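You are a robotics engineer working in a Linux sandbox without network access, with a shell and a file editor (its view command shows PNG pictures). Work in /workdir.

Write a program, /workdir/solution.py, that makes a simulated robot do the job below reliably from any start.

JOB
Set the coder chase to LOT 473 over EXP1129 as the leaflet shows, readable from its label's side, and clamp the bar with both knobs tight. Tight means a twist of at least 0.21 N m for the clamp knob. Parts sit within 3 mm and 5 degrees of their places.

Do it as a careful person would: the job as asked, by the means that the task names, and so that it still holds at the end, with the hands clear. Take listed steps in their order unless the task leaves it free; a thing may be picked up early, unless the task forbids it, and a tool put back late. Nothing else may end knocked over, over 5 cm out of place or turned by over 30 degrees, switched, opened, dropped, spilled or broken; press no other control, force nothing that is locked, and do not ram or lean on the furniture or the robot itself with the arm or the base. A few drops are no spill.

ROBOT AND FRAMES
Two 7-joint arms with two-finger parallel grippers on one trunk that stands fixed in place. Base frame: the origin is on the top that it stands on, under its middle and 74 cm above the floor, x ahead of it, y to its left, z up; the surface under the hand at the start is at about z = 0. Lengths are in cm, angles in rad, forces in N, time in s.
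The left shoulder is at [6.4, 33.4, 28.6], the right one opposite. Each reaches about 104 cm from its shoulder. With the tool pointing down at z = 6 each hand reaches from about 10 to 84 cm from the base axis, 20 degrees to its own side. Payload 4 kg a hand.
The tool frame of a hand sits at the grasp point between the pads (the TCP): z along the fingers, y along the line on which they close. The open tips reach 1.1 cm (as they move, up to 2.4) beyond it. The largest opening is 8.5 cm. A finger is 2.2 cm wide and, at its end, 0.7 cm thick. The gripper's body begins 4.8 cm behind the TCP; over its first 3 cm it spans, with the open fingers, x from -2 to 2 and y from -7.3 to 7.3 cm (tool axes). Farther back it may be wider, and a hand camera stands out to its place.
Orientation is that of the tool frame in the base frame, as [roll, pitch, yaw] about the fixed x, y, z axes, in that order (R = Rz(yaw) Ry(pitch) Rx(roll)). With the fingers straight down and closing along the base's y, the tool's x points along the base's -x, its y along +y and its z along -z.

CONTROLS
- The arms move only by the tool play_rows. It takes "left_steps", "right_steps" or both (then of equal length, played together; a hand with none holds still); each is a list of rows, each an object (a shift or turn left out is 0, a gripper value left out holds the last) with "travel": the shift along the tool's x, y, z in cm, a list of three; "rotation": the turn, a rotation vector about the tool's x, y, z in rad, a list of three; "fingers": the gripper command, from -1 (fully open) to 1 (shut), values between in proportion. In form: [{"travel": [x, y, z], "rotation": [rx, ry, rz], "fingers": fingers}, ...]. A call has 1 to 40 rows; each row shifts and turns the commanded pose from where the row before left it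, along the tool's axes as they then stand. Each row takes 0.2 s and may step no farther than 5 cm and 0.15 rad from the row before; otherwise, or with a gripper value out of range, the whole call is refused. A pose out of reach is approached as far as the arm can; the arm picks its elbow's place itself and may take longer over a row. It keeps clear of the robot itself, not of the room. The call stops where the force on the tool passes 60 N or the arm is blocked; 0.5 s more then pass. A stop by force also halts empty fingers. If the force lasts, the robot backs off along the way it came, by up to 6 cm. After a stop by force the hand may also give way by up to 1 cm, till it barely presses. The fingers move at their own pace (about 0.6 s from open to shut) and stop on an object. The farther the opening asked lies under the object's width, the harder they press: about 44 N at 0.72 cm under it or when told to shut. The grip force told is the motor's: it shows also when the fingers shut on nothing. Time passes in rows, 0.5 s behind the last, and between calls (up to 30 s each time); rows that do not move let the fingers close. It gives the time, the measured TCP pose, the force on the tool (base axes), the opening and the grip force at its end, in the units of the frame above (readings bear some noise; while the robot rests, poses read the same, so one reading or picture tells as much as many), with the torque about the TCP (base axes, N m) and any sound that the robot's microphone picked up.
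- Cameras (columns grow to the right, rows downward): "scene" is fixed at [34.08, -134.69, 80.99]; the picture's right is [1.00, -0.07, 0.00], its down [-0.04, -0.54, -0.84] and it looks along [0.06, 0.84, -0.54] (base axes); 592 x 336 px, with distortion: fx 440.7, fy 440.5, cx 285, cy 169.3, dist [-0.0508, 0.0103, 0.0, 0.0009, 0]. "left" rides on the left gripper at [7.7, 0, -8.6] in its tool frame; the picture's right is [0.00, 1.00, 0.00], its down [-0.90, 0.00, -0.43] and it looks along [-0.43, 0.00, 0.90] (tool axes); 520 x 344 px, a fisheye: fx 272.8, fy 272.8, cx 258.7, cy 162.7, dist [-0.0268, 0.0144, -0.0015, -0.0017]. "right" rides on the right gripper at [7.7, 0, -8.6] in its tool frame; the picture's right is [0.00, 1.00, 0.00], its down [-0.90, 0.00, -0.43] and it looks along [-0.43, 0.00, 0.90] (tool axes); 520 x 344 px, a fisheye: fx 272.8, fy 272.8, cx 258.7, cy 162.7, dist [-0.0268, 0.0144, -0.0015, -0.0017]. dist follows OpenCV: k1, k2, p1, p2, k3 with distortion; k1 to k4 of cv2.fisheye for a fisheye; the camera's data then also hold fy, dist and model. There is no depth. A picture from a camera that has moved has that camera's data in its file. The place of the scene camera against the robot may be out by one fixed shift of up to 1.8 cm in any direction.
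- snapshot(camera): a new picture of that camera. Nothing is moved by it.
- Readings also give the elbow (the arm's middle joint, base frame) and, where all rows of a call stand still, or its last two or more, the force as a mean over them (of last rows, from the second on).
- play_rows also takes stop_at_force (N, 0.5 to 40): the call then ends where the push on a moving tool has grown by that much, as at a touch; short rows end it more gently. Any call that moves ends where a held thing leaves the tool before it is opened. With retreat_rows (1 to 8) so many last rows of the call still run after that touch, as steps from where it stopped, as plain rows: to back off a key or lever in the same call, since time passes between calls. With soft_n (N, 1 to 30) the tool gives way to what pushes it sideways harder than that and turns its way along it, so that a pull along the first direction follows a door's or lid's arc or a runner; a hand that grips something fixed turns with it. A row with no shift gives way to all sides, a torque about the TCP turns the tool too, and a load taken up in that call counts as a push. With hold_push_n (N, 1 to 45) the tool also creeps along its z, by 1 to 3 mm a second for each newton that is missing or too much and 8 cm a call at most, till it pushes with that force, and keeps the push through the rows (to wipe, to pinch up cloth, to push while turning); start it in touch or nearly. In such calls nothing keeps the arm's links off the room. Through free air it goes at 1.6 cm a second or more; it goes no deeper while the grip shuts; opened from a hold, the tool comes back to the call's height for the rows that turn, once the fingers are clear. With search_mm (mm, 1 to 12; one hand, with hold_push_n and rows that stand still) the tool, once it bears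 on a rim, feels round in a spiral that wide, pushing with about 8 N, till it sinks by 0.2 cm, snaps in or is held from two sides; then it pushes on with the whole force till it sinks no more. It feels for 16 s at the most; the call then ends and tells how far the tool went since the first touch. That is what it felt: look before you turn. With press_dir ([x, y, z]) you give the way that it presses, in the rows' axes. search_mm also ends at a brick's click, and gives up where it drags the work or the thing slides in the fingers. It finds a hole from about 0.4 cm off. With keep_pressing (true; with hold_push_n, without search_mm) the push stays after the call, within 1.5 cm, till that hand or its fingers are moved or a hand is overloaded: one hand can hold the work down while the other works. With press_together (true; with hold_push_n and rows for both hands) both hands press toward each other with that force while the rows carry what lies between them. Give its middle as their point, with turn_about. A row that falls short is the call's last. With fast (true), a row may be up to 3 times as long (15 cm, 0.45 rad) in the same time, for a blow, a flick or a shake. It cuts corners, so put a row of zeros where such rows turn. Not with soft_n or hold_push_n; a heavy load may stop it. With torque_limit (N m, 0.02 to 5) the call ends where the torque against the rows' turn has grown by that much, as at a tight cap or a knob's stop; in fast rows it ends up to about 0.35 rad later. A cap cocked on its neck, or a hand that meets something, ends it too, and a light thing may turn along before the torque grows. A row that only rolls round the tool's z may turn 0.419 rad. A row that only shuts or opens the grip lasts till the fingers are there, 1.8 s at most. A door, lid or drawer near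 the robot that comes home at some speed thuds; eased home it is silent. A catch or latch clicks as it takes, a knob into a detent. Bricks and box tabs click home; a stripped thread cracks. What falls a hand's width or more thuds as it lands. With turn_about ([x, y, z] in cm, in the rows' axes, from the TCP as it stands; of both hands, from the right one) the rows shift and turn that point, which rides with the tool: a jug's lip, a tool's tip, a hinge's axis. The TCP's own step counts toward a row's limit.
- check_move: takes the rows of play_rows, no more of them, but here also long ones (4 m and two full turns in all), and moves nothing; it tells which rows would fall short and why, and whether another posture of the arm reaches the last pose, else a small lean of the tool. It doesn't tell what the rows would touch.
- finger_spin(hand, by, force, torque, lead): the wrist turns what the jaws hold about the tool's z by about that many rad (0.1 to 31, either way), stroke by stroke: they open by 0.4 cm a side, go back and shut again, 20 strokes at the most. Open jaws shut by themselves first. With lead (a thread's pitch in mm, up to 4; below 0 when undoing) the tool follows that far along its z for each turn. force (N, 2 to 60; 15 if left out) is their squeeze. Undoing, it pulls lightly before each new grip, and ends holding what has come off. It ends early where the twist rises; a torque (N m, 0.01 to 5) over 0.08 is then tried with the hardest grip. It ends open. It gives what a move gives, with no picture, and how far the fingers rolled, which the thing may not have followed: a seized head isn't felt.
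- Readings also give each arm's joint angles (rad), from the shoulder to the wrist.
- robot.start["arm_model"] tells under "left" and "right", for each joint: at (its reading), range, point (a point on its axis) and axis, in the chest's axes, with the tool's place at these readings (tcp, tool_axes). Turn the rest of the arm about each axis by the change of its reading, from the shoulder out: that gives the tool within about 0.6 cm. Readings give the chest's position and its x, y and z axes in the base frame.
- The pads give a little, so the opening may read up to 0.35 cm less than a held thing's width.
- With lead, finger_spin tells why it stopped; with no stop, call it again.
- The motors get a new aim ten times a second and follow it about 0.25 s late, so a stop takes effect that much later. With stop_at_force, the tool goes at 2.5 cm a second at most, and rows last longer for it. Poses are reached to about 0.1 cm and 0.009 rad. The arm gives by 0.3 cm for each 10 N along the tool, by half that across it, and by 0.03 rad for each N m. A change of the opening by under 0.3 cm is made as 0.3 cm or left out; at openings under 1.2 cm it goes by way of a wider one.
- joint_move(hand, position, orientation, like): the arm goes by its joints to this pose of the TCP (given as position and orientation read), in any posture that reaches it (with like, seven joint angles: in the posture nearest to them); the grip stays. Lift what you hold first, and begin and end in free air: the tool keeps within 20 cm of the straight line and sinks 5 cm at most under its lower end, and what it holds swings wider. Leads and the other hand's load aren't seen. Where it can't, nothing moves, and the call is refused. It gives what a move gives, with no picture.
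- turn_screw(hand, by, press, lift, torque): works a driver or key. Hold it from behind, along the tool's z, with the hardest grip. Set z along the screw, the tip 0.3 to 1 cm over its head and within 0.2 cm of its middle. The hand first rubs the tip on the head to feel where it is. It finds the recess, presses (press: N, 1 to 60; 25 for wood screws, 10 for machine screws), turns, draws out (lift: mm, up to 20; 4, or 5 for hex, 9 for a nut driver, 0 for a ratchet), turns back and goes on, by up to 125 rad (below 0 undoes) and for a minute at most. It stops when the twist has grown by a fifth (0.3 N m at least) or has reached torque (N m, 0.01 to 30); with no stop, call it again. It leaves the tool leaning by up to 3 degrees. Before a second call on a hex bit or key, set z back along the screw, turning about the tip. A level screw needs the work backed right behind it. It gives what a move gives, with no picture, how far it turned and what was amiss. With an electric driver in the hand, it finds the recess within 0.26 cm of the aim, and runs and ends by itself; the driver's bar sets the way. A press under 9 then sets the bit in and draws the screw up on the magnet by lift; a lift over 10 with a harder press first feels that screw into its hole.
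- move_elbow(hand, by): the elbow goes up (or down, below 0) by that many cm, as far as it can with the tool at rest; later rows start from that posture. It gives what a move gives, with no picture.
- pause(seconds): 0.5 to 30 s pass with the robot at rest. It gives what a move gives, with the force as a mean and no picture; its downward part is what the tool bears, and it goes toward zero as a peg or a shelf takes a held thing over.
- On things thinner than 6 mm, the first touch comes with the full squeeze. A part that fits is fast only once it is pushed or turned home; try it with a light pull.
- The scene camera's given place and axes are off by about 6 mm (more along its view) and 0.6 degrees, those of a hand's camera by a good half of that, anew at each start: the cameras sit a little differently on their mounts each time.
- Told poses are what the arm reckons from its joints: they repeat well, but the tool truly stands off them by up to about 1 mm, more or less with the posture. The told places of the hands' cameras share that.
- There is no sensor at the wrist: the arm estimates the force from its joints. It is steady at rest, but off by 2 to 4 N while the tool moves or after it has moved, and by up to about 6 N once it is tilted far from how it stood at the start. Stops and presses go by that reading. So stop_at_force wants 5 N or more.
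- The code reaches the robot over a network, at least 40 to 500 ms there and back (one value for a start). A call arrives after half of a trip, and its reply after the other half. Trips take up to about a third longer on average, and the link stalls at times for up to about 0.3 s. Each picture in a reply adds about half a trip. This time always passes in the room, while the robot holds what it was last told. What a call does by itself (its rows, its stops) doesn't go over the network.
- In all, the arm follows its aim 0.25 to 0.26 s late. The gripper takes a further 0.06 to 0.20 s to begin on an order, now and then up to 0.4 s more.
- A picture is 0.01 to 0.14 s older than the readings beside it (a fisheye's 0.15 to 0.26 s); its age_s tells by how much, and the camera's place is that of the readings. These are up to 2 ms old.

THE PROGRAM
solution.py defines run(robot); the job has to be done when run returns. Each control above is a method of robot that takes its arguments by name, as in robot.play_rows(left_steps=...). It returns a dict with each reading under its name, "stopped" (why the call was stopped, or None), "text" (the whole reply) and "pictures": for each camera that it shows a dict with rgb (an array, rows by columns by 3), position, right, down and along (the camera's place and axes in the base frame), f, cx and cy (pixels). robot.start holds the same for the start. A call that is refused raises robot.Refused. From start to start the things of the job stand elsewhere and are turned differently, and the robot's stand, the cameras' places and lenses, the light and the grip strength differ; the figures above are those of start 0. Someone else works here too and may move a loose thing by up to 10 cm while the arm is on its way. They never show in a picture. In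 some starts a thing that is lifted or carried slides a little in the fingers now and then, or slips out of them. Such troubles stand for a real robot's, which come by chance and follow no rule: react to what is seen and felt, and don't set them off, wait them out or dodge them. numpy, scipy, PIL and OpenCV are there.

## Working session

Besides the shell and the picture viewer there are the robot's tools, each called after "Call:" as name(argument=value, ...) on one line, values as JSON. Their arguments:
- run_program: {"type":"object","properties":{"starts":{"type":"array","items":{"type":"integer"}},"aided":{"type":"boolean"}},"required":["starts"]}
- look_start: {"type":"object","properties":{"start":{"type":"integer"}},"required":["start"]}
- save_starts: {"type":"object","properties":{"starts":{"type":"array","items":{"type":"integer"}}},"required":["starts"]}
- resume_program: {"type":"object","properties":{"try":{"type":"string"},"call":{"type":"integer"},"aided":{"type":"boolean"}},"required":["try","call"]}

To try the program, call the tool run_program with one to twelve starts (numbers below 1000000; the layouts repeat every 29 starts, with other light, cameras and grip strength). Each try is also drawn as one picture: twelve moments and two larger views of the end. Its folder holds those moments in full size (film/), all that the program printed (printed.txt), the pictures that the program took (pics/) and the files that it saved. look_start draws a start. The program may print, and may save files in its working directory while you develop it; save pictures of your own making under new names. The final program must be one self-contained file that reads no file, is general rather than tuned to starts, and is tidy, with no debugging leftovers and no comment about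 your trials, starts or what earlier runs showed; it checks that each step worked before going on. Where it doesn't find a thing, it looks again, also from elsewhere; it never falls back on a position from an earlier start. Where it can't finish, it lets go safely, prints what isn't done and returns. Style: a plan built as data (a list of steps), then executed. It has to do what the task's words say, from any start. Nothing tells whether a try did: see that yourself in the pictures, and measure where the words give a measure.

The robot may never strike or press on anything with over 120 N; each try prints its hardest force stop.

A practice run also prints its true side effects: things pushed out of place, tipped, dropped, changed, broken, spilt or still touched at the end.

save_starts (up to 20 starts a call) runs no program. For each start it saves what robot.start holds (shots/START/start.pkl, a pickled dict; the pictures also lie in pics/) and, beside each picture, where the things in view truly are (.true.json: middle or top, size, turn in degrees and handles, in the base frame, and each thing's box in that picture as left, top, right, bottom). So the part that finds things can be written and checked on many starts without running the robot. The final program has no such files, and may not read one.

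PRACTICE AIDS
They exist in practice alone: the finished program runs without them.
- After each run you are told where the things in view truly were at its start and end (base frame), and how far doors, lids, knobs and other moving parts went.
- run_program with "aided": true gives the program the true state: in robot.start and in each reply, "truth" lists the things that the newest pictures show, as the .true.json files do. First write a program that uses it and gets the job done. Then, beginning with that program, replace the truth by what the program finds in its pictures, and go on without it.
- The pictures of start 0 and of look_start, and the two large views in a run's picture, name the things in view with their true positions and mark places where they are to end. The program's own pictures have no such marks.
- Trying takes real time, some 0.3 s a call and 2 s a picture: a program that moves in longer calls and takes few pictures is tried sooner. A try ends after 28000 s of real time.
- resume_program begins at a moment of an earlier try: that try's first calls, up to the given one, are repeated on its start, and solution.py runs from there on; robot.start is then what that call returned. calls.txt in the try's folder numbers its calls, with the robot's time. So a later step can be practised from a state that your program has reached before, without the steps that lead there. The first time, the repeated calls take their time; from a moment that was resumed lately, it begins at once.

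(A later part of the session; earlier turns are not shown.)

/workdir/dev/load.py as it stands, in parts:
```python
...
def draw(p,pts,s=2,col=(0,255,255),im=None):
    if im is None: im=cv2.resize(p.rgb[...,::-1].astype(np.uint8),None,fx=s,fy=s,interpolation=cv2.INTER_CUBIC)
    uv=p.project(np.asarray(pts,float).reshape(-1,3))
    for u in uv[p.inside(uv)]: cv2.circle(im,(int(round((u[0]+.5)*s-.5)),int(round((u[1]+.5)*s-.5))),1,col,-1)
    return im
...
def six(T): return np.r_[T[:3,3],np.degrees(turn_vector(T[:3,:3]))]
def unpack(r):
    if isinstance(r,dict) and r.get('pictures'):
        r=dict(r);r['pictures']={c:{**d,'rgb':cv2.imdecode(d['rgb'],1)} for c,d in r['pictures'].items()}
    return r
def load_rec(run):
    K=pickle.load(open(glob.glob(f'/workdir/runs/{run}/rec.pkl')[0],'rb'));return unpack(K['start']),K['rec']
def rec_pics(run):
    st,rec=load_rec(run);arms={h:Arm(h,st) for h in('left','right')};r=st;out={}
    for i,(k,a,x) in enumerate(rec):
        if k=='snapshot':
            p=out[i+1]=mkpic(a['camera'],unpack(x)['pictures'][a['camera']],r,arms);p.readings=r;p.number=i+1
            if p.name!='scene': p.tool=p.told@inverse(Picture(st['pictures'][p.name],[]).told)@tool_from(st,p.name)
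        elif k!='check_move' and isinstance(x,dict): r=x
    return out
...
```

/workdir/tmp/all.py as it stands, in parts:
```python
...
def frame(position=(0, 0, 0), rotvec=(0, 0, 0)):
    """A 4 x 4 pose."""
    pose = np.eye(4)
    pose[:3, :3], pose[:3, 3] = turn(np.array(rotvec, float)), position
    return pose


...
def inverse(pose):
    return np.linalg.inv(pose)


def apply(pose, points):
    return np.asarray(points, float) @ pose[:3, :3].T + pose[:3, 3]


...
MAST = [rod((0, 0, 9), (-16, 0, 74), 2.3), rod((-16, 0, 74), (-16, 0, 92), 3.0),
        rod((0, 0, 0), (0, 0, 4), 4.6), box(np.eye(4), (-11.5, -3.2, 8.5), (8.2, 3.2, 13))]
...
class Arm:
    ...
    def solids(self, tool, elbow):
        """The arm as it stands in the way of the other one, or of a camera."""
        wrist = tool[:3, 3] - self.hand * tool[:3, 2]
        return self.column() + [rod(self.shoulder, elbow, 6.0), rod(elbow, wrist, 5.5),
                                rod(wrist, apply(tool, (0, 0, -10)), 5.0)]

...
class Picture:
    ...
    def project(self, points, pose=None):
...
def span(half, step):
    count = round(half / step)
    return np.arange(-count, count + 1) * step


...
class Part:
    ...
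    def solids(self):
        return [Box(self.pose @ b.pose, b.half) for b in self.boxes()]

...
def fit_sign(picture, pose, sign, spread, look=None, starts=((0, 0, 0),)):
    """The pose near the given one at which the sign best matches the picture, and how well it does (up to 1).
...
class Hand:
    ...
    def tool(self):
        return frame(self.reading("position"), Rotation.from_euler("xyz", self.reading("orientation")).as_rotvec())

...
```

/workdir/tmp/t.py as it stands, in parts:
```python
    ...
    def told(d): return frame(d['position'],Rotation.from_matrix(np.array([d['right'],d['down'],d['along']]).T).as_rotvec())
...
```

```bash
cd /workdir; cat dev/f.sh dev/lg dev/ed.py dev/build.sh dev/wrap.py dev/load.py; ls; ls runs | tail -12; cat tmp/v.py
```

```text
f () 
{ 
    awk -v a="$2" -v b="$3" '$0~a{f=1} $0~b{f=0} f' runs/$1/log.txt | grep -v "joint_move\|^new" | sed -E 's/\((left|right) hand\): the force on the tool changed by as much as was asked//; s/, /,/g; s/-0\.0\b/0/g; s/\b0\.0\b/0/g' | cut -c1-150 | head -${4:-40}
}
#!/bin/bash
grep -v "^new\|^# .* snap\|^  fit type\|move_elbow" /workdir/runs/$1/log.txt | sed -E 's/\((left|right) hand\): the force on the tool changed by as much as was asked//; s/, /,/g; s/-0\.0\b/0/g; s/\b0\.0\b/0/g' | cut -c1-${2:-200}
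def sub(f,a,b):
    import glob
    f=glob.glob(f'/workdir/dev/{f}_*.py')[0];s=open(f).read();assert s.count(a)==1,(f,a,s.count(a));open(f,'w').write(s.replace(a,b))
def cut(f,a,b,new):
    import glob
    f=glob.glob(f'/workdir/dev/{f}_*.py')[0];s=open(f).read();i=s.index(a);j=s.index(b,i) if b else len(s);open(f,'w').write(s[:i]+new+s[j:])
#!/bin/bash
# dev/build.sh final  -> tidy file;  dev/build.sh [extra.py] -> with recorder
cd /workdir
if [ "$1" = final ]; then cat dev/p[0-9]*.py | grep -v '#D$' > solution.py; else cat dev/p[0-9]*.py "$@" dev/wrap.py > solution.py; fi
python3 -c "import ast;ast.parse(open('solution.py').read())"; wc -l solution.py
import pickle,time,os
_run=run
_LOG=open('log.txt','w');_N=[0]
def D(*a):
    print(*[np.round(x,3).tolist() if isinstance(x,(np.ndarray,float)) else x for x in a],file=_LOG,flush=True)
def xyy(T): return np.array([T[0,3],T[1,3],T[2,3],math.degrees(yaw_of(T))])
def six(T): return np.r_[T[:3,3],np.degrees(turn_vector(T[:3,:3]))]
RESUME=globals().get('RESUME');ONLY=globals().get('ONLY')
def SKIP(cell,index):
    if RESUME:
        if index<RESUME[1]: return True
        if index==RESUME[1]:
            class U(pickle.Unpickler):
                def persistent_load(s,k): return {'robot':cell.robot,'cell':cell,'bank':cell.bank}.get(k) if k in('robot','cell','bank') else globals()[k]
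            vars(cell).update(U(open(f'/workdir/runs/{RESUME[0]}/state{index}.pkl','rb')).load())
            cell.readings=cell.robot.start if 'left_position' in cell.robot.start else cell.readings
    if ONLY and index not in ONLY: return True
    D('=====',index,PLAN[index][0],cell.readings['time'],'call',_N[0])
    if index:
        class P(pickle.Pickler):
            def persistent_id(s,o):
                if o is cell.robot: return 'robot'
                if o is cell: return 'cell'
                if o is cell.bank: return 'bank'
                if isinstance(o,type) and globals().get(o.__name__) is o and o.__module__==Cell.__module__: return o.__name__
        d=dict(vars(cell));d['pictures']=[];d['readings']={k:v for k,v in cell.readings.items() if k!='pictures'}
        keep=[h.last_picture for h in cell.hands]
        for h in cell.hands:
            h.last_picture=p=copy.copy(h.last_picture);p.rgb=np.zeros(p.rgb.shape[:2]+(0,));p.blue=p.light=None
        P(open(f'state{index}.pkl','wb')).dump(d)
        for h,p in zip(cell.hands,keep): h.last_picture=p
def run(robot):
    rec=[];t0=time.time()
    def pack(r):
        r=dict(r)
        if r.get('pictures'): r['pictures']={c:{**d,'rgb':cv2.imencode('.png',d['rgb'])[1]} for c,d in r['pictures'].items()}
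        return r
    class R:
        start=robot.start; Refused=robot.Refused
        def __getattr__(s,k):
            def f(**a):
                _N[0]+=1
                try: r=getattr(robot,k)(**a)
                except robot.Refused as e:
                    rec.append((k,a,str(e)));D('#',len(rec),k,'REFUSED',e);raise
                rec.append((k,a,pack(r)))
                if r.get('sound') or r.get('sounds'): D('#',len(rec),'SOUND',r.get('sound') or r.get('sounds'))
                if k=='check_move':
                    if 'fall short' in r['text']: D('#',len(rec),r['text'][:5],r['text'].split('(',1)[-1][:100])
                elif k=='snapshot': D('#',len(rec),'snap',a['camera'])
                elif k!='play_rows' or r.get('stopped'): D('#',len(rec),k,{x:y for x,y in a.items() if 'steps' not in x and x not in('position','orientation','like')},(r.get('stopped') or '').split('; the commanded')[0][:160],r.get('time'))
                return r
            return f
    r=R()
    if RESUME:
        r.start={**pickle.load(open(f'/workdir/runs/{RESUME[0]}/rec.pkl','rb'))['start'],**{k:v for k,v in robot.start.items() if k not in('pictures','arm_model')}}
        r.start['pictures']={c:{**d,'rgb':cv2.imdecode(d['rgb'],1)} for c,d in r.start['pictures'].items()}
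    try: _run(r)
    finally:
        D('real',round(time.time()-t0),'cpu',round(time.process_time()))
        pickle.dump({'start':pack(r.start),'rec':rec},open('rec.pkl','wb'))
import sys,pickle,glob,json,time
src=''.join(open(f).read() for f in sorted(glob.glob('/workdir/dev/p[0-9]*.py')))
exec(compile(src,'/workdir/tmp/all.py','exec')); open('/workdir/tmp/all.py','w').write(src)
np.set_printoptions(precision=2,suppress=True,linewidth=170)
def tool_from(r,h):
    T=np.eye(4);T[:3,3]=r[h+'_position'];T[:3,:3]=Rotation.from_euler('xyz',r[h+'_orientation']).as_matrix();return T
def mkpic(c,data,r,arms):
    bl=list(MAST)
    for h,A in arms.items():
        T=tool_from(r,h)
        if h==c: bl+=A.solids(T,np.array(r[h+'_elbow']))[:3]+finger_boxes(T,r[h+'_gripper_width'])
        else: bl+=A.solids(T,np.array(r[h+'_elbow']))+finger_boxes(T,r[h+'_gripper_width'])+[rod(apply(T,(0,0,-13)),apply(T,(7,0,-13)),5)]
    p=Picture(data,bl);p.name=c;return p
def start_pics(st):
    arms={h:Arm(h,st) for h in('left','right')}
    return [mkpic(c,d,st,arms) for c,d in st['pictures'].items()]
def run_pics(path):
    K=pickle.load(open(path,'rb'));st=K['start'];arms={h:Arm(h,st) for h in('left','right')}
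    return start_pics(st),[mkpic(p[0],p[1],p[2],arms) for p in K['pics']]
def xyy(T): return np.array([T[0,3],T[1,3],math.degrees(yaw_of(T))])
def truth(s):
    T={}
    for c in ['scene','right','left']:
        for t in json.load(open(f'/workdir/shots/{s%29}/pics/000_{c}.true.json'))['things']: T[(t['name'],tuple(t['centre']))]=t
    return list(T.values())
def draw(p,pts,s=2,col=(0,255,255),im=None):
    if im is None: im=cv2.resize(p.rgb[...,::-1].astype(np.uint8),None,fx=s,fy=s,interpolation=cv2.INTER_CUBIC)
    uv=p.project(np.asarray(pts,float).reshape(-1,3))
    for u in uv[p.inside(uv)]: cv2.circle(im,(int(round((u[0]+.5)*s-.5)),int(round((u[1]+.5)*s-.5))),1,col,-1)
    return im
NAMES={'letter l':'L','letter o':'O','letter t':'T','four':'4','seven':'7','three':'3','letter e':'E','letter x':'X','letter p':'P','one':'1','two':'2','nine':'9'}
def tname(t): return NAMES.get(t['name'].replace(' type block',''),t['name'].split()[-1])
def tpose(t): return flat(*t['centre'][:2],math.radians(t['yaw']),t['foot_top_z'][1] if 'chase' not in t['name'] else 2.5)
def D(*a): print(*[np.round(x,3).tolist() if isinstance(x,(np.ndarray,float)) else x for x in a])
def six(T): return np.r_[T[:3,3],np.degrees(turn_vector(T[:3,:3]))]
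def unpack(r):
    if isinstance(r,dict) and r.get('pictures'):
        r=dict(r);r['pictures']={c:{**d,'rgb':cv2.imdecode(d['rgb'],1)} for c,d in r['pictures'].items()}
    return r
def load_rec(run):
    K=pickle.load(open(glob.glob(f'/workdir/runs/{run}/rec.pkl')[0],'rb'));return unpack(K['start']),K['rec']
def rec_pics(run):
    st,rec=load_rec(run);arms={h:Arm(h,st) for h in('left','right')};r=st;out={}
    for i,(k,a,x) in enumerate(rec):
        if k=='snapshot':
            p=out[i+1]=mkpic(a['camera'],unpack(x)['pictures'][a['camera']],r,arms);p.readings=r;p.number=i+1
            if p.name!='scene': p.tool=p.told@inverse(Picture(st['pictures'][p.name],[]).told)@tool_from(st,p.name)
        elif k!='check_move' and isinstance(x,dict): r=x
    return out
class End(BaseException): pass
class Replay:
    class Refused(Exception): pass
    def __init__(s,run,upto=10**9): s.start,s.rec=load_rec(run);s.i=0;s.upto=upto
    def __getattr__(s,k):
        def f(**a):
            if s.i>=min(len(s.rec),s.upto): raise End()
            n,_,r=s.rec[s.i];s.i+=1
            if n!=k: raise End(f'diverged at {s.i}: {k} vs {n}')
            if isinstance(r,str): raise s.Refused(r)
            return unpack(r)
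        return f
dev
pics
runs
shots
solution.py
start0
tmp
023_start61
024_start45
025_start45
026_start45
027_start47
028_start60
029_start62
029_start64
029_start65
029_start66
029_start67
029_start68
exec(open('/workdir/dev/load.py').read())
# tmp/v.py run:n,n,n ...
ims=[]
for a in sys.argv[1:]:
    r,ns=a.split(':');st,rec=load_rec(r)
    for n in map(int,ns.split(',')):
        while rec[n-1][0]!='snapshot': n+=1
        im=cv2.resize(list(unpack(rec[n-1][2])['pictures'].values())[0]['rgb'][...,::-1].copy(),(416,275),interpolation=cv2.INTER_AREA);cv2.putText(im,f'{r[-2:]}:{n}',(4,14),0,.5,(0,255,255),1);ims.append(im)
while len(ims)%3: ims.append(ims[0]*0)
cv2.imwrite('/workdir/tmp/a.png',np.vstack([np.hstack(ims[i:i+3]) for i in range(0,len(ims),3)]))
```

```bash
cd /workdir; grep -h "TROUBLE\|=====" runs/029_start66/log.txt | cut -c1-120; . dev/f.sh; f 029_start66 "===== 2 " "===== 3 " 60
```

```text
===== 0 find the parts 0.0 call 0
===== 1 set L in line 1 183.3 call 64
===== 2 set O in line 1 264.3 call 99
TROUBLE the type O was not gripped
TROUBLE the type O is not where it was
TROUBLE the type O was not gripped
TROUBLE the type O is not where it was
TROUBLE the type O is not where it was
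TROUBLE the type O is not where it was
TROUBLE the type O is not where it was
TROUBLE the type O is not where it was
===== 2 set O in line 1 264.3 call 99
# 103 snap right
take right the type O [0.193,-0.091,0,0,0,-0.261] [9.516,-2.368,3.8,-176.129] 0.973 4.0 [-0.707,0,1.385,177.701,0,28.677]
feel [-0.041,0.047,-0.04,-0.259,-0.115,0.161] [1.5,0.2,-0.8]
gripped 2.8 32.5
# 108 snap right
  fit type O 0
forget the type O [9.516,-2.368,3.8,-176.129]
TROUBLE the type O was not gripped
# 114 snap right
# 116 snap right
forget the type O [9.504,-2.358,3.8,-176.285]
TROUBLE the type O is not where it was
# 119 snap right
# 121 snap right
take right the type O [-0.049,-0.01,0,0,0,-0.205] [9.542,-2.34,3.8,-176.587] 0.972 4.8 [-0.707,0,1.385,177.701,0,28.677]
feel [0.019,0.049,-0.041,0.213,-0.056,0.325] [-0.5,0.6,1.2]
gripped 2.8 32.6
# 126 snap right
  fit type O 0
forget the type O [9.542,-2.34,3.8,-176.587]
TROUBLE the type O was not gripped
# 132 snap right
# 134 snap right
forget the type O [9.487,-2.348,3.8,-176.747]
TROUBLE the type O is not where it was
# 137 snap right
# 139 snap right
forget the type O [9.47,-2.328,3.8,-176.167]
TROUBLE the type O is not where it was
# 142 snap right
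# 144 snap right
forget the type O [9.484,-2.338,3.8,-177.312]
TROUBLE the type O is not where it was
# 147 snap right
# 149 snap right
forget the type O [9.497,-2.346,3.8,-177.669]
TROUBLE the type O is not where it was
# 152 snap right
# 154 snap right
forget the type O [9.466,-2.347,3.8,-177.427]
TROUBLE the type O is not where it was
real 424 cpu 80
```

```bash
cd /workdir; . dev/f.sh; f 029_start64 "===== 14 " "===== 15 " 30; echo; f 029_start68 "===== 14 " "===== 15 " 60
```

```text
===== 14 lay the bar over the studs 737.7 call 384
# 387 snap right
  bar met [0.517,1.0,0.5]
  fit bar  1.0
take right the bar [-0.462,-0.414,0,0,0,1.94] [40.619,-19.045,1.0,135.94] 0 3.6 [4.139,0,1.776,179.101,0,17.97]
feel [-0.043,0.029,0.109,0.141,-0.057,-0.247] [0.4,2.6,0.8]
gripped 2.97 26.2
# 392 snap right
  bar met [0.448,1.0,0.75]
  fit bar  1.0
held [0.012,0.06,0.086,0.176,0.275,-0.398]
# 396 snap right
  bar met [0.133,0.854,0.438]
  fit bar  0.854
load [-0.027,0.002,-0.168,0.009,-1.875,0.024]
chase fit [-0.037,-0.234,-0.007,-0.001,-0.006,0.253] [0,1.0,0.875]
# 399 play_rows {'stop_at_force': 8.0} stopped in row 5  762.2
feel [0.059,0.052,-0.213,-0.202,-0.166,-0.087] [-0.4,-0.3,-1.9]
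# 403 snap right
  bar met [0.067,0.964,0.688]
  fit bar  0.964
seated [-0.052,0.146,0.52,0.003,-0.011,0.143] True
forget the bar [35.682,-26.556,5.22,134.755]
TROUBLE the bar does not lie on the type
# 407 snap right
bar [11.0,-50.0,1.0,136.0] 56.868
# 409 snap right
bar [15.5,-54.5,1.0,134.0] 55.491
# 411 snap right
bar [13.5,-52.5,1.0,134.0] 55.807

===== 14 lay the bar over the studs 785.3 call 413
# 416 snap left
  bar met [0.905,1.0,0.875]
  fit bar  1.0
take left the bar [-0.028,0.094,0,0,0,0.276] [40.051,-17.416,1.0,-47.724] 0 5.0 [1.8,0,1.662,180.0,0,0]
feel [-0.013,0.018,0.072,-0.034,0,0.175] [-1.2,0.5,0.9]
gripped 2.97 23.3
# 421 snap left
  bar met [0.974,1.0,0.75]
  fit bar  1.0
held [0.06,-0.044,0.01,-0.078,-0.043,-0.192]
# 425 snap left
  bar met [0.351,0.582,0.438]
  fit bar  0.582
load [0.034,-0.003,0.081,-0.008,-0.656,0.234]
chase fit [-0.036,0.049,-0.004,-0.001,-0.003,0.174] [0.375,0.957,1.0]
TROUBLE the bar has slid too far in the fingers
# 429 snap left
  bar met [1.0,0.927,0.375]
  fit bar  1.0
load [-0.008,-0.006,0.018,-0.015,0.714,0.068]
# 432 play_rows {'stop_at_force': 6} stopped in row 9  815.2
feel [0.009,-0.013,-0.395,-0.059,-0.155,0.216] [-0.5,0.5,-1.6]
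# 437 snap left
  bar met [0.892,1.0,1.0]
  fit bar  1.0
take left the bar [-0.029,0.051,0,0,0,-0.133] [38.016,-13.943,1.0,-45.133] 0 5.0 [1.8,0,1.662,180.0,0,0]
feel [-0.024,0.026,0.052,-0.378,-0.114,-0.041] [0.9,-0.6,0.6]
gripped 2.97 23.5
# 442 snap left
  bar met [0.974,1.0,1.0]
  fit bar  1.0
held [0.046,-0.047,0.06,0.365,-0.089,-0.054]
# 446 snap left
  bar met [0.395,0.582,0.5]
  fit bar  0.582
load [0.04,-0.003,0.076,0.014,-0.993,0.284]
chase fit [0.011,0.04,-0.022,0,-0.011,-0.001] [0.5,0.979,0.923]
TROUBLE the bar has slid too far in the fingers
# 450 snap left
  bar met [1.0,0.891,0.375]
  fit bar  1.0
load [0,-0.008,-0.001,-0.019,0.715,0.069]
# 453 play_rows {'stop_at_force': 6} stopped in row 9  844.2
feel [0.028,-0.04,-0.398,0.255,-0.281,-0.096] [-0.1,0,-1.0]
# 458 snap left
  bar met [0.865,1.0,0.875]
  fit bar  1.0
take left the bar [0.035,0.112,0,0,0,0.101] [38.104,-13.946,1.0,-44.899] 0 5.0 [1.8,0,1.662,180.0,0,0]
feel [0.095,0.037,0.002,-0.091,0.286,0.021] [-0.7,0.5,1.3]
gripped 2.97 22.9
# 463 snap left
  bar met [1.0,1.0,0.938]
  fit bar  1.0
held [-0.095,-0.041,0.004,0.164,0.369,-0.082]
# 467 snap left
  bar met [0.342,0.741,0.438]
  fit bar  0.741
load [0.037,-0.006,0.066,-0.023,-0.494,0.233]
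chase fit [0.037,-0.027,-0.006,0,-0.009,-0.009] [0.5,1.0,0.923]
```

```bash
cd /workdir; for r in 023_start45 023_start47 023_start60 023_start61 029_start62 029_start64 029_start65 029_start67 029_start68; do echo "--- $r"; dev/lg $r 170 | grep -v joint_move | grep -B6 -A4 "TROUBLE.*not gripped" | grep -v "^feel\|=====" ; done
```

```text
--- 023_start45
--- 023_start47
--- 023_start60
--- 023_start61
--- 029_start62
seated [-0.037,0.012,-0.111,0.006,0.042,-1.203] True
take right the type T [0.419,-0.201,0,0,0,-0.16] [56.317,-55.387,3.8,-146.457] 0.985 4.0 [0.25,0,1.199,180.0,0,0]
gripped 0 28.3
forget the type T [56.317,-55.387,3.8,-146.457]
TROUBLE the type T was not gripped
  silhouette [53.154,-56.053] [0.702,0.755,0.748,0.701,0.895,0.898,0.623,0.622,0.623]
  silhouette [53.154,-56.053] [0.629,0.631,0.629,0.686,0.75,0.754,0.704,0.887,0.89,0.668,0.668,0.668]
examined 0.89 [54.176,-55.295,1.0] [0.726,0.687,0]
take right the fallen block [0,0,0,0,0,0] [54.176,-55.295,1.0,43.422] 0.89 3.9 [-1.658,0,-4.37,68.566,0,166.429]
--- 029_start64
seated [0.038,-0.079,0.187,0.046,-0.008,-0.286] True
take left the type 4 [-0.173,-0.308,0,0,0,0.261] [11.171,5.232,3.8,115.84] 0.94 4.0 [0,-0.366,1.52,-122.501,-122.501,-9.821]
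gripped 2.05 25.7
forget the type 4 [11.171,5.232,3.8,115.84]
TROUBLE the type 4 was not gripped
take left the type 4 [-0.02,-0.059,0,0,0,-0.198] [11.178,5.21,3.8,115.886] 0.933 4.0 [0,-0.366,1.52,-122.501,-122.501,-9.821]
gripped 2.05 25.7
forget the type 4 [11.178,5.21,3.8,115.886]
TROUBLE the type 4 was not gripped
take left the type 4 [-0.03,-0.071,0,0,0,-0.026] [11.176,5.222,3.8,115.798] 0.924 4.0 [0,-0.366,1.52,-122.501,-122.501,-9.821]
gripped 2.05 25.9
held [-0.01,-0.089,0.003,0,0,0]
--- 029_start65
mount right [0.046,-0.136,-0.094,-0.031,-0.19,-0.038] [36.328,-26.66,2.701,-0.007,-0.087,-46.537] 0.944
take right the type O [0.085,-0.071,0,0,0,0.321] [31.394,-40.832,3.8,66.955] 0.969 4.8 [0.25,0,1.199,180.0,0,0]
gripped 0 31.1
forget the type O [31.394,-40.832,3.8,66.955]
TROUBLE the type O was not gripped
take left the type O [-0.096,-0.027,0,0,0,-0.039] [25.235,-33.125,3.8,55.602] 0.989 4.8 [0.25,0,1.199,180.0,0,0]
gripped 2.8 38.6
held [0.006,-0.015,-0.007,0,0,0]
--- 029_start67
--- 029_start68
bar [40.0,-17.5,1.0,132.0] 92.488
mount right [0.185,-0.204,-0.394,-0.072,0.021,-0.066] [30.995,-30.294,2.698,-0.035,-0.178,167.054] 0.931
take right the type L [0.314,0.064,0,0,0,0.033] [36.513,-49.837,3.8,60.787] 0.977 4.8 [0.25,0,1.199,0,180.0,0]
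# 75 play_rows {'stop_at_force': 8.0} stopped in row 8  194.9
TROUBLE the type L was not gripped
take right the type L [-0.041,0.002,0,0,0,0.117] [36.491,-49.872,3.8,60.905] 0.979 4.0 [0,0,1.549,127.279,-127.279,0]
gripped 2.07 22.7
held [-0.033,0.064,-0.007,0,0,0]
--
seated [-0.014,0.076,0.061,-0.045,-0.05,-0.225] True
take left the type 4 [0.201,-0.149,0,0,0,1.095] [37.431,-5.085,3.8,128.147] 0.954 4.8 [0.25,0,1.199,0,180.0,0]
gripped 0 16.3
forget the type 4 [37.431,-5.085,3.8,128.147]
TROUBLE the type 4 was not gripped
take left the type 4 [-0.073,0.02,0,0,0,0.573] [36.614,0.66,3.8,121.186] 0.957 4.8 [0.25,0,1.199,0,180.0,0]
gripped 2.8 22.8
held [-0.005,0.05,-0.011,0,0,0]
```

```bash
cd /workdir; grep -h "TROUBLE" runs/023*/log.txt runs/029*/log.txt | sed -E 's/type [A-Z0-9]/type/' | sort | uniq -c; grep -h "  fit type" runs/023*/log.txt runs/029*/log.txt | awk '{print int($4*50)/50}' | sort -n | uniq -c; grep -h "  fit knob" runs/023*/log.txt runs/029*/log.txt | awk '{print int($3*50)/50}' | sort -n | uniq -c;  grep -h "  fit bar" runs/023*/log.txt runs/029*/log.txt | awk '{print int($3*20)/20}' | sort -n | uniq -c; grep -h "^seated" runs/023*/log.txt runs/029*/log.txt | tr -d '[],' | awk '{print int($4*10+100.5)/10-10, $8}' | sort -n | uniq -c
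```

```text
      2 TROUBLE joint_move was refused: it found no way there; nothing moved
      1 TROUBLE the bar does not lie on the type
      2 TROUBLE the bar has slid too far in the fingers
      7 TROUBLE the bar is not in sight
      1 TROUBLE the knob has to be taken in another way
      1 TROUBLE the type does not go into its place
      1 TROUBLE the type has to be taken in another way
      6 TROUBLE the type is not where it was
      1 TROUBLE the type slipped out of the fingers
      8 TROUBLE the type was not gripped
      7 0
      2 0.86
      2 0.88
      2 0.9
      8 0.92
     49 0.94
    144 0.96
    183 0.98
      1 0.86
      1 0.88
      1 0.9
      2 0.92
     10 0.94
     32 0.96
     17 0.98
      2 0.55
      1 0.7
      3 0.75
      3 0.8
      3 0.85
      5 0.9
      5 0.95
     22 1
      2 -0.3 True
      2 -0.2 True
     22 -0.1 True
     45 0 True
     50 0.1 True
     33 0.2 True
      3 0.3 True
      2 0.5 True
```

```bash
cd /workdir; cat > tmp/mast.py <<'EOF'
exec(open('/workdir/dev/load.py').read())
ims=[]
for r,ns in (('029_start66',(103,108,116)),('029_start64',None)):
    P=rec_pics(r)
    if ns is None:
        ns=[n for n,p in P.items() if p.name!='scene' and np.linalg.norm(p.tool[:2,3]-(11.2,5.2))<9 and p.tool[2,3]<16][:3]
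    for n in ns:
        p=P[n];b=MAST[3]
        c=np.array(list(itertools.product((-1,1),repeat=3)))
        pts=np.vstack([np.linspace(a,bb,40) for a in c for bb in c if np.abs(a-bb).sum()==2])*b.half
        im=draw(p,apply(b.pose,pts),1);cv2.putText(im,f'{r[-2:]}:{n}',(4,14),0,.5,(0,255,255),1);ims.append(im)
cv2.imwrite('tmp/a.png',np.vstack([np.hstack(ims[i:i+3]) for i in (0,3)]))
EOF
python3 tmp/mast.py; dev/lg 029_start68 170 | grep -A4 "take right the type L" | head -8; grep -n "^seated" runs/023*/log.txt runs/029*/log.txt | tr -d '[],' | awk '$4>0.35'
```

```text
take right the type L [0.314,0.064,0,0,0,0.033] [36.513,-49.837,3.8,60.787] 0.977 4.8 [0.25,0,1.199,0,180.0,0]
# 75 play_rows {'stop_at_force': 8.0} stopped in row 8  194.9
feel [0.044,-0.088,-0.251,0.091,0,0.077] [-0.7,-1.9,2.9]
TROUBLE the type L was not gripped
# 81 joint_move {'hand': 'right'}  205.5
take right the type L [-0.041,0.002,0,0,0,0.117] [36.491,-49.872,3.8,60.905] 0.979 4.0 [0,0,1.549,127.279,-127.279,0]
feel [0.015,-0.011,0.019,0.378,0.229,0.01] [1.0,0.4,2.0]
gripped 2.07 22.7
runs/023_start61/log.txt:490:seated -0.038 0.055 0.483 0.004 -0.009 0.022 True
runs/029_start64/log.txt:414:seated -0.052 0.146 0.52 0.003 -0.011 0.143 True
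```

View /workdir/tmp/a.png

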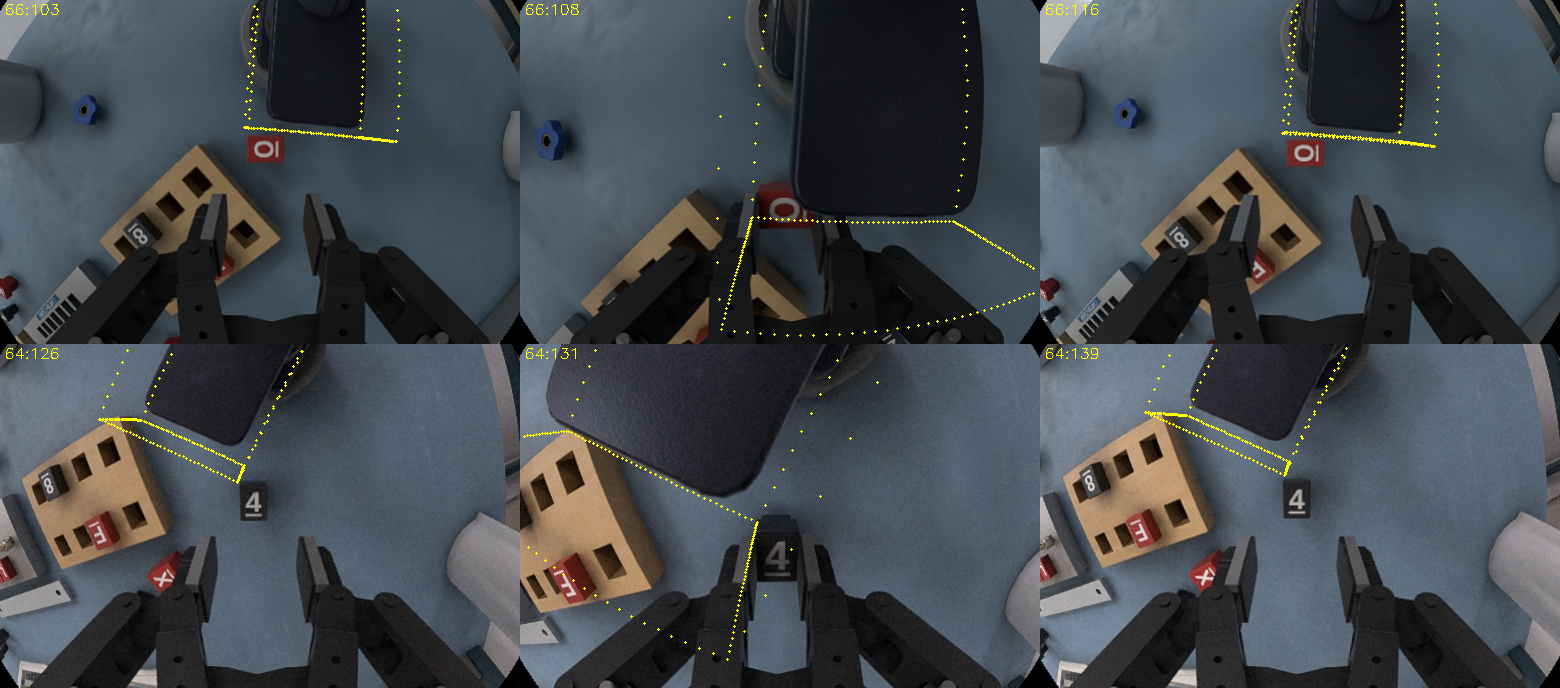

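```bash
cd /workdir; cat > tmp/mast2.py <<'EOF'
exec(open('/workdir/dev/load.py').read())
A=rec_pics('029_start66');B=rec_pics('029_start64')
obs=[(A[103],(268,123),(365,129)),(A[108],(272,214),(452,219)),(B[126],(143,65),(240,105)),(B[131],(20,70),(220,162))]
def e(v):
    x,h,z=v
    return np.concatenate([(p.project(np.array([(x,-h,z),(x,h,z)]))-np.array([a,b])).ravel() for p,a,b in obs])
r=least_squares(e,(8,3,9));print(r.x,r.fun,[p.eye for p,_,_ in obs])
EOF
python3 tmp/mast2.py; python3 - <<'EOF'
import cv2,numpy as np
a=cv2.imread('/workdir/shots/8/pics/000_scene.png');b=cv2.imread('/workdir/shots/0/pics/000_scene.png')
print(a.shape)
cv2.imwrite('/workdir/tmp/a.png',np.hstack([cv2.resize(i,None,fx=1.3,fy=1.3) for i in (a,b)]))
EOF
```

```text
[ 7.48  2.49 10.32] [ -5.6   -9.4   -4.74  -5.87 -12.28   0.73   3.9   -2.68   0.54   1.63  -5.6    1.63   5.15   1.85 -10.03   0.17] [array([ 8.18, -2.69, 23.49]), array([ 5.76, -2.65, 15.56]), array([ 6.08,  3.06, 23.02]), array([ 5.86,  2.69, 15.03])]
(336, 592, 3)
```

View /workdir/tmp/a.png

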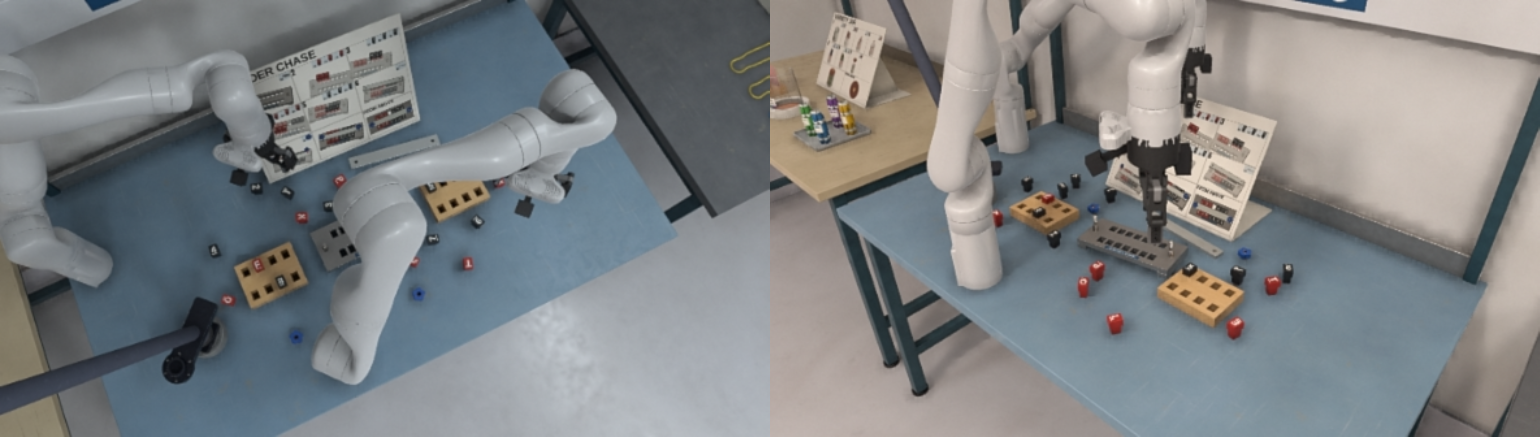

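```bash
cd /workdir; . dev/f.sh; f 029_start62 "===== 2 " "===== 3 " 45; grep -h "bar met" runs/02[2-9]*/log.txt | tr -d '[],' | sort -k5 -n | head -12; sed -n 484,492p runs/023_start61/log.txt | cut -c1-150
```

```text
===== 2 set O in line 1 251.7 call 96
# 101 snap right
take right the type O [-0.223,0.204,0,0,0,0.206] [27.165,-6.35,3.8,67.938] 0.966 4.8 [0.358,0,1.47,0,-170.833,0]
feel [0.012,0.004,0.022,-0.162,-0.057,-0.275] [0.9,-0.3,0.4]
gripped 2.81 36.1
# 106 snap right
  fit type O 0.873
held [0.036,-0.038,0.004,0,0,0]
# 112 snap right
  fit type O 0.975
load [0,0,0,0,0,0]
chase fit [-0.031,0.03,0.017,-0.003,0.015,-0.006] [0.916,0.976,0.895]
# 115 play_rows {'stop_at_force': 8.0} stopped in row 2  302.2
feel [0.516,-0.01,-3.407,-0.179,0.35,-0.445] [-0.3,0,-0.1]
# 116 play_rows {'hold_push_n': 6,'search_mm': 4,'press_dir': [-0.16523866705526577,-0.0074882100634584975,0.9862251820045179]} stopped in row 2 (righ
searched [-0.23,0.044,-1.917,-0.214,0.233,0.12] [('stopped','stopped in row 2 (right hand): it sank and bears again,or is held from two sides; the com
# 119 snap right
  fit type O 0.976
load [0.043,0.004,0.016,-0.295,2.698,0.318]
chase fit [0.017,0.03,0.01,0.001,0.013,-0.014] [0.916,0.902,0.895]
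# 122 play_rows {'stop_at_force': 8.0} stopped in row 1  319.4
feel [0.239,0.16,-3.433,-0.271,0.111,-0.177] [1.4,0.2,0.8]
# 123 play_rows {'hold_push_n': 6,'search_mm': 4,'press_dir': [-0.11474668839366439,-0.013502455385996752,0.9933030158019438]} stopped in row 2 (right
searched [-0.117,0.32,-2.143,0.76,0.397,-0.576] [('stopped','stopped in row 2 (right hand): it sank and bears again,or is held from two sides; the com
# 126 snap right
  fit type O 0.98
load [0.005,0.003,0.039,-0.185,2.26,0.074]
chase fit [-0.038,-0.027,0.007,-0.003,0.013,0.085] [0.926,0.96,0.952]
# 129 play_rows {'stop_at_force': 8.0} stopped in row 1  331.5
feel [0.277,0.139,-3.441,-0.152,0.064,-0.042] [0.7,1.0,0.3]
# 130 play_rows {'hold_push_n': 6,'search_mm': 4,'press_dir': [-0.0749297072727424,-0.014551114541008946,0.9970826465412158]} stopped in row 2 (right 
searched [-0.078,-0.09,-1.936,0.708,-0.108,-0.044] [('stopped','stopped in row 2 (right hand): it sank and bears again,or is held from two sides; the 
TROUBLE the type O does not go into its place
# 136 snap right
  fit type O 0.972
load [0.053,0.004,-0.004,-0.183,2.226,-0.032]
# 139 play_rows {'stop_at_force': 6} stopped in row 9  353.5
feel [-0.008,-0.034,-0.364,0.023,-0.099,0.327] [0,1.0,0.7]
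# 145 snap right
take right the type O [-0.667,0.048,0,0,0,-0.951] [29.048,-46.333,3.8,-90.951] 0.989 4.8 [0.25,0,1.199,180.0,0,0]
feel [0.036,-0.067,0.049,0.034,0.287,0.15] [0.3,0.9,-0.6]
gripped 2.81 35.8
# 150 snap right
  fit type O 0.975
held [-0.057,0.029,0.061,0,0,0]
  bar met 0.176 0.853 0.219
  bar met 0.143 0.979 0.25
  bar met 0.135 0.941 0.312
  bar met 0.189 0.912 0.344
  bar met 0.061 0.915 0.375
  bar met 0.097 0.778 0.375
  bar met 1.0 0.891 0.375
  bar met 1.0 0.927 0.375
  bar met 0.176 0.912 0.406
  bar met 0.23 0.99 0.406
  bar met 0.184 0.868 0.429
  bar met 0.086 0.843 0.438
# 733 play_rows {'torque_limit': 0.4} stopped in row 5 (right hand): the torque grew by the amount asked 1189.9
stroke 2 2.96 -0.12 [-0.8, -0.2, -3.7] -0.098 [0.002, 0.018, 0.019, 0.075, 0.015, 24.088]
# 738 play_rows {'torque_limit': 0.4} stopped in row 4 (right hand): the torque grew by the amount asked 1195.0
stroke 3 2.96 -0.19 [-1.8, 0.2, -0.3] -0.105 [0.013, 0.011, 0.023, 0.179, 0.098, 26.208]
# 744 snap right
  fit knob  0.975
seated [-0.038, 0.055, 0.483, 0.004, -0.009, 0.022] True
===== 19 clear the hands 1199.2 call 744
# 745 joint_move {'hand': 'right'}  1201.7
```

```bash
cd /workdir; cat > tmp/v2.py <<'EOF'
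exec(open('/workdir/dev/load.py').read())
# crop round the grip
ims=[]
for a in sys.argv[1:]:
    r,ns=a.split(':');st,rec=load_rec(r)
    for n in map(int,ns.split(',')):
        while rec[n-1][0]!='snapshot': n+=1
        im=list(unpack(rec[n-1][2])['pictures'].values())[0]['rgb'][110:290,170:350,::-1].copy()
        im=cv2.resize(im,None,fx=2,fy=2,interpolation=cv2.INTER_CUBIC);cv2.putText(im,f'{r[-2:]}:{n}',(4,14),0,.5,(0,255,255),1);ims.append(im)
while len(ims)%4: ims.append(ims[0]*0)
cv2.imwrite('/workdir/tmp/a.png',np.vstack([np.hstack(ims[i:i+4]) for i in range(0,len(ims),4)]))
EOF
python3 tmp/v2.py 029_start62:101,106,112,119,129,136,145,150
```

```text
(no output)
```

View /workdir/tmp/a.png

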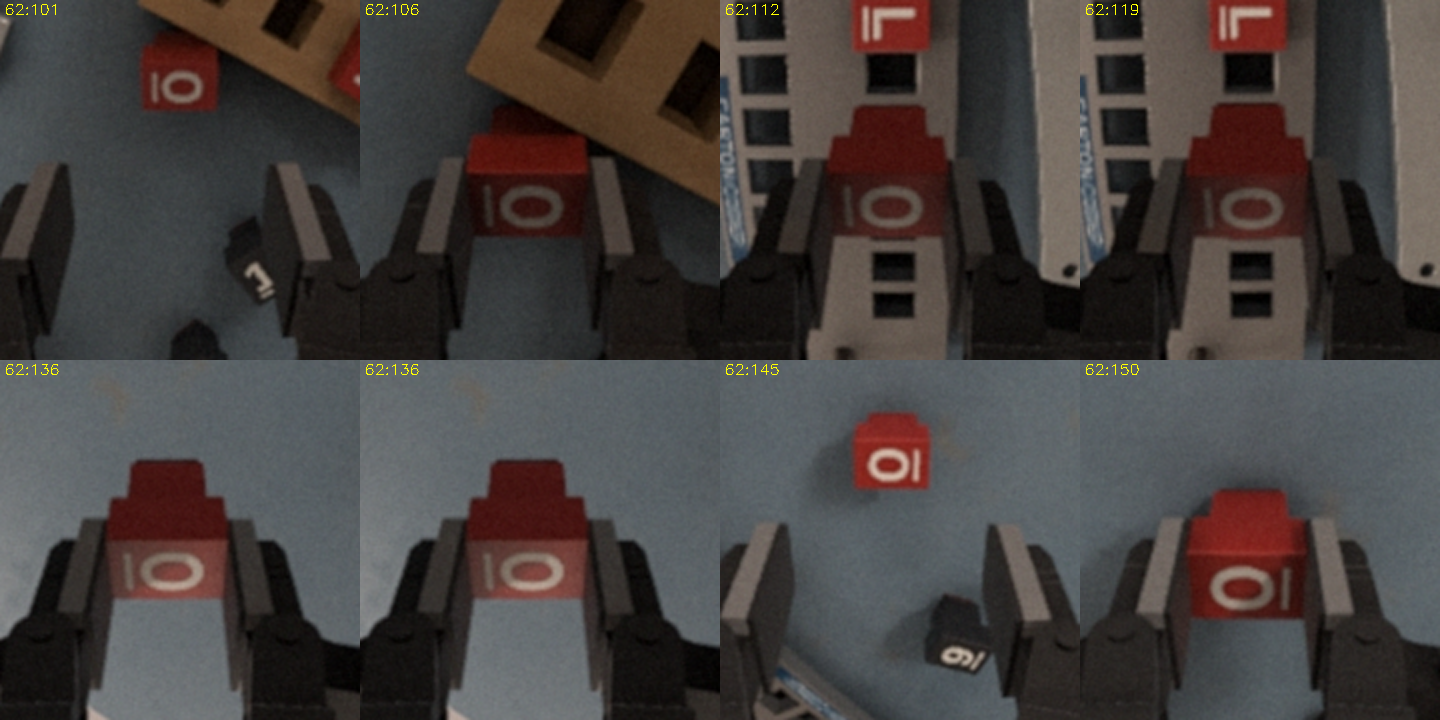

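```bash
cd /workdir; grep "mount right" runs/029_start62/log.txt; cat > tmp/tilt.py <<'EOF'
exec(open('/workdir/dev/load.py').read())
P=rec_pics('029_start62')
m=eval([l for l in open('runs/029_start62/log.txt') if l.startswith('mount right')][0].split(' ',2)[2].split('] ')[0]+']')
M=frame(m[:3],np.radians(m[3:]))
ims=[]
g1=frame((0.358,0,1.47),np.radians((0,-170.833,0)));g2=frame((0.25,0,1.199),np.radians((180,0,0)))
for n,g in ((106,g1),(112,g1),(119,g1),(150,g2)):
    p=P[n];p.pose=p.told@M;p.blockers=[]
    pose=p.tool@inverse(g)
    for sp in ((0.2,0.2,0,0,0,0.05),(0.2,0.2,0.2,0,0.3,0.05)):
        q,mt=fit_sign(p,pose,'O',sp,None,list(itertools.product(span(.45,.15),span(.45,.15),[0])));print(n,six(inverse(pose)@q),mt)
    c=np.array(list(itertools.product((-1,1),repeat=3)))
    E=np.vstack([np.linspace(a,bb,12) for a in c for bb in c if np.abs(a-bb).sum()==2])
    pts=np.vstack([apply(b.pose,E*b.half) for b in Part('type',pose).solids()])
    im=draw(p,pts,4)[130*4:250*4,210*4:310*4];ims.append(np.clip(im*1.5,0,255).astype(np.uint8))
cv2.imwrite('tmp/a.png',np.hstack(ims))
EOF
python3 tmp/tilt.py
```

```text
mount right [0.2, 0.048, -0.264, -0.341, 0.201, -0.052] [36.054, -27.816, 2.701, 0.159, -0.13, -53.991] 0.839
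106 [ 0.08 -0.07  0.    0.    0.   -0.7 ] 0.8714455407897731
106 [ 0.16 -0.08 -0.15  0.   11.51 -0.56] 0.9774619120897445
112 [ 0.06 -0.08 -0.   -0.    0.   -0.96] 0.8612307485498935
112 [ 0.18 -0.08 -0.17  0.   11.46  0.03] 0.9773985291510917
119 [ 0.08 -0.07  0.   -0.    0.   -0.42] 0.8447389506513333
119 [ 0.2  -0.07 -0.13 -0.   13.01  0.44] 0.9739822015485012
150 [-0.15  0.07  0.    0.   -0.   -0.77] 0.9767811810469808
150 [-0.19  0.07 -0.06  0.    0.99 -0.84] 0.9778132884237312
```

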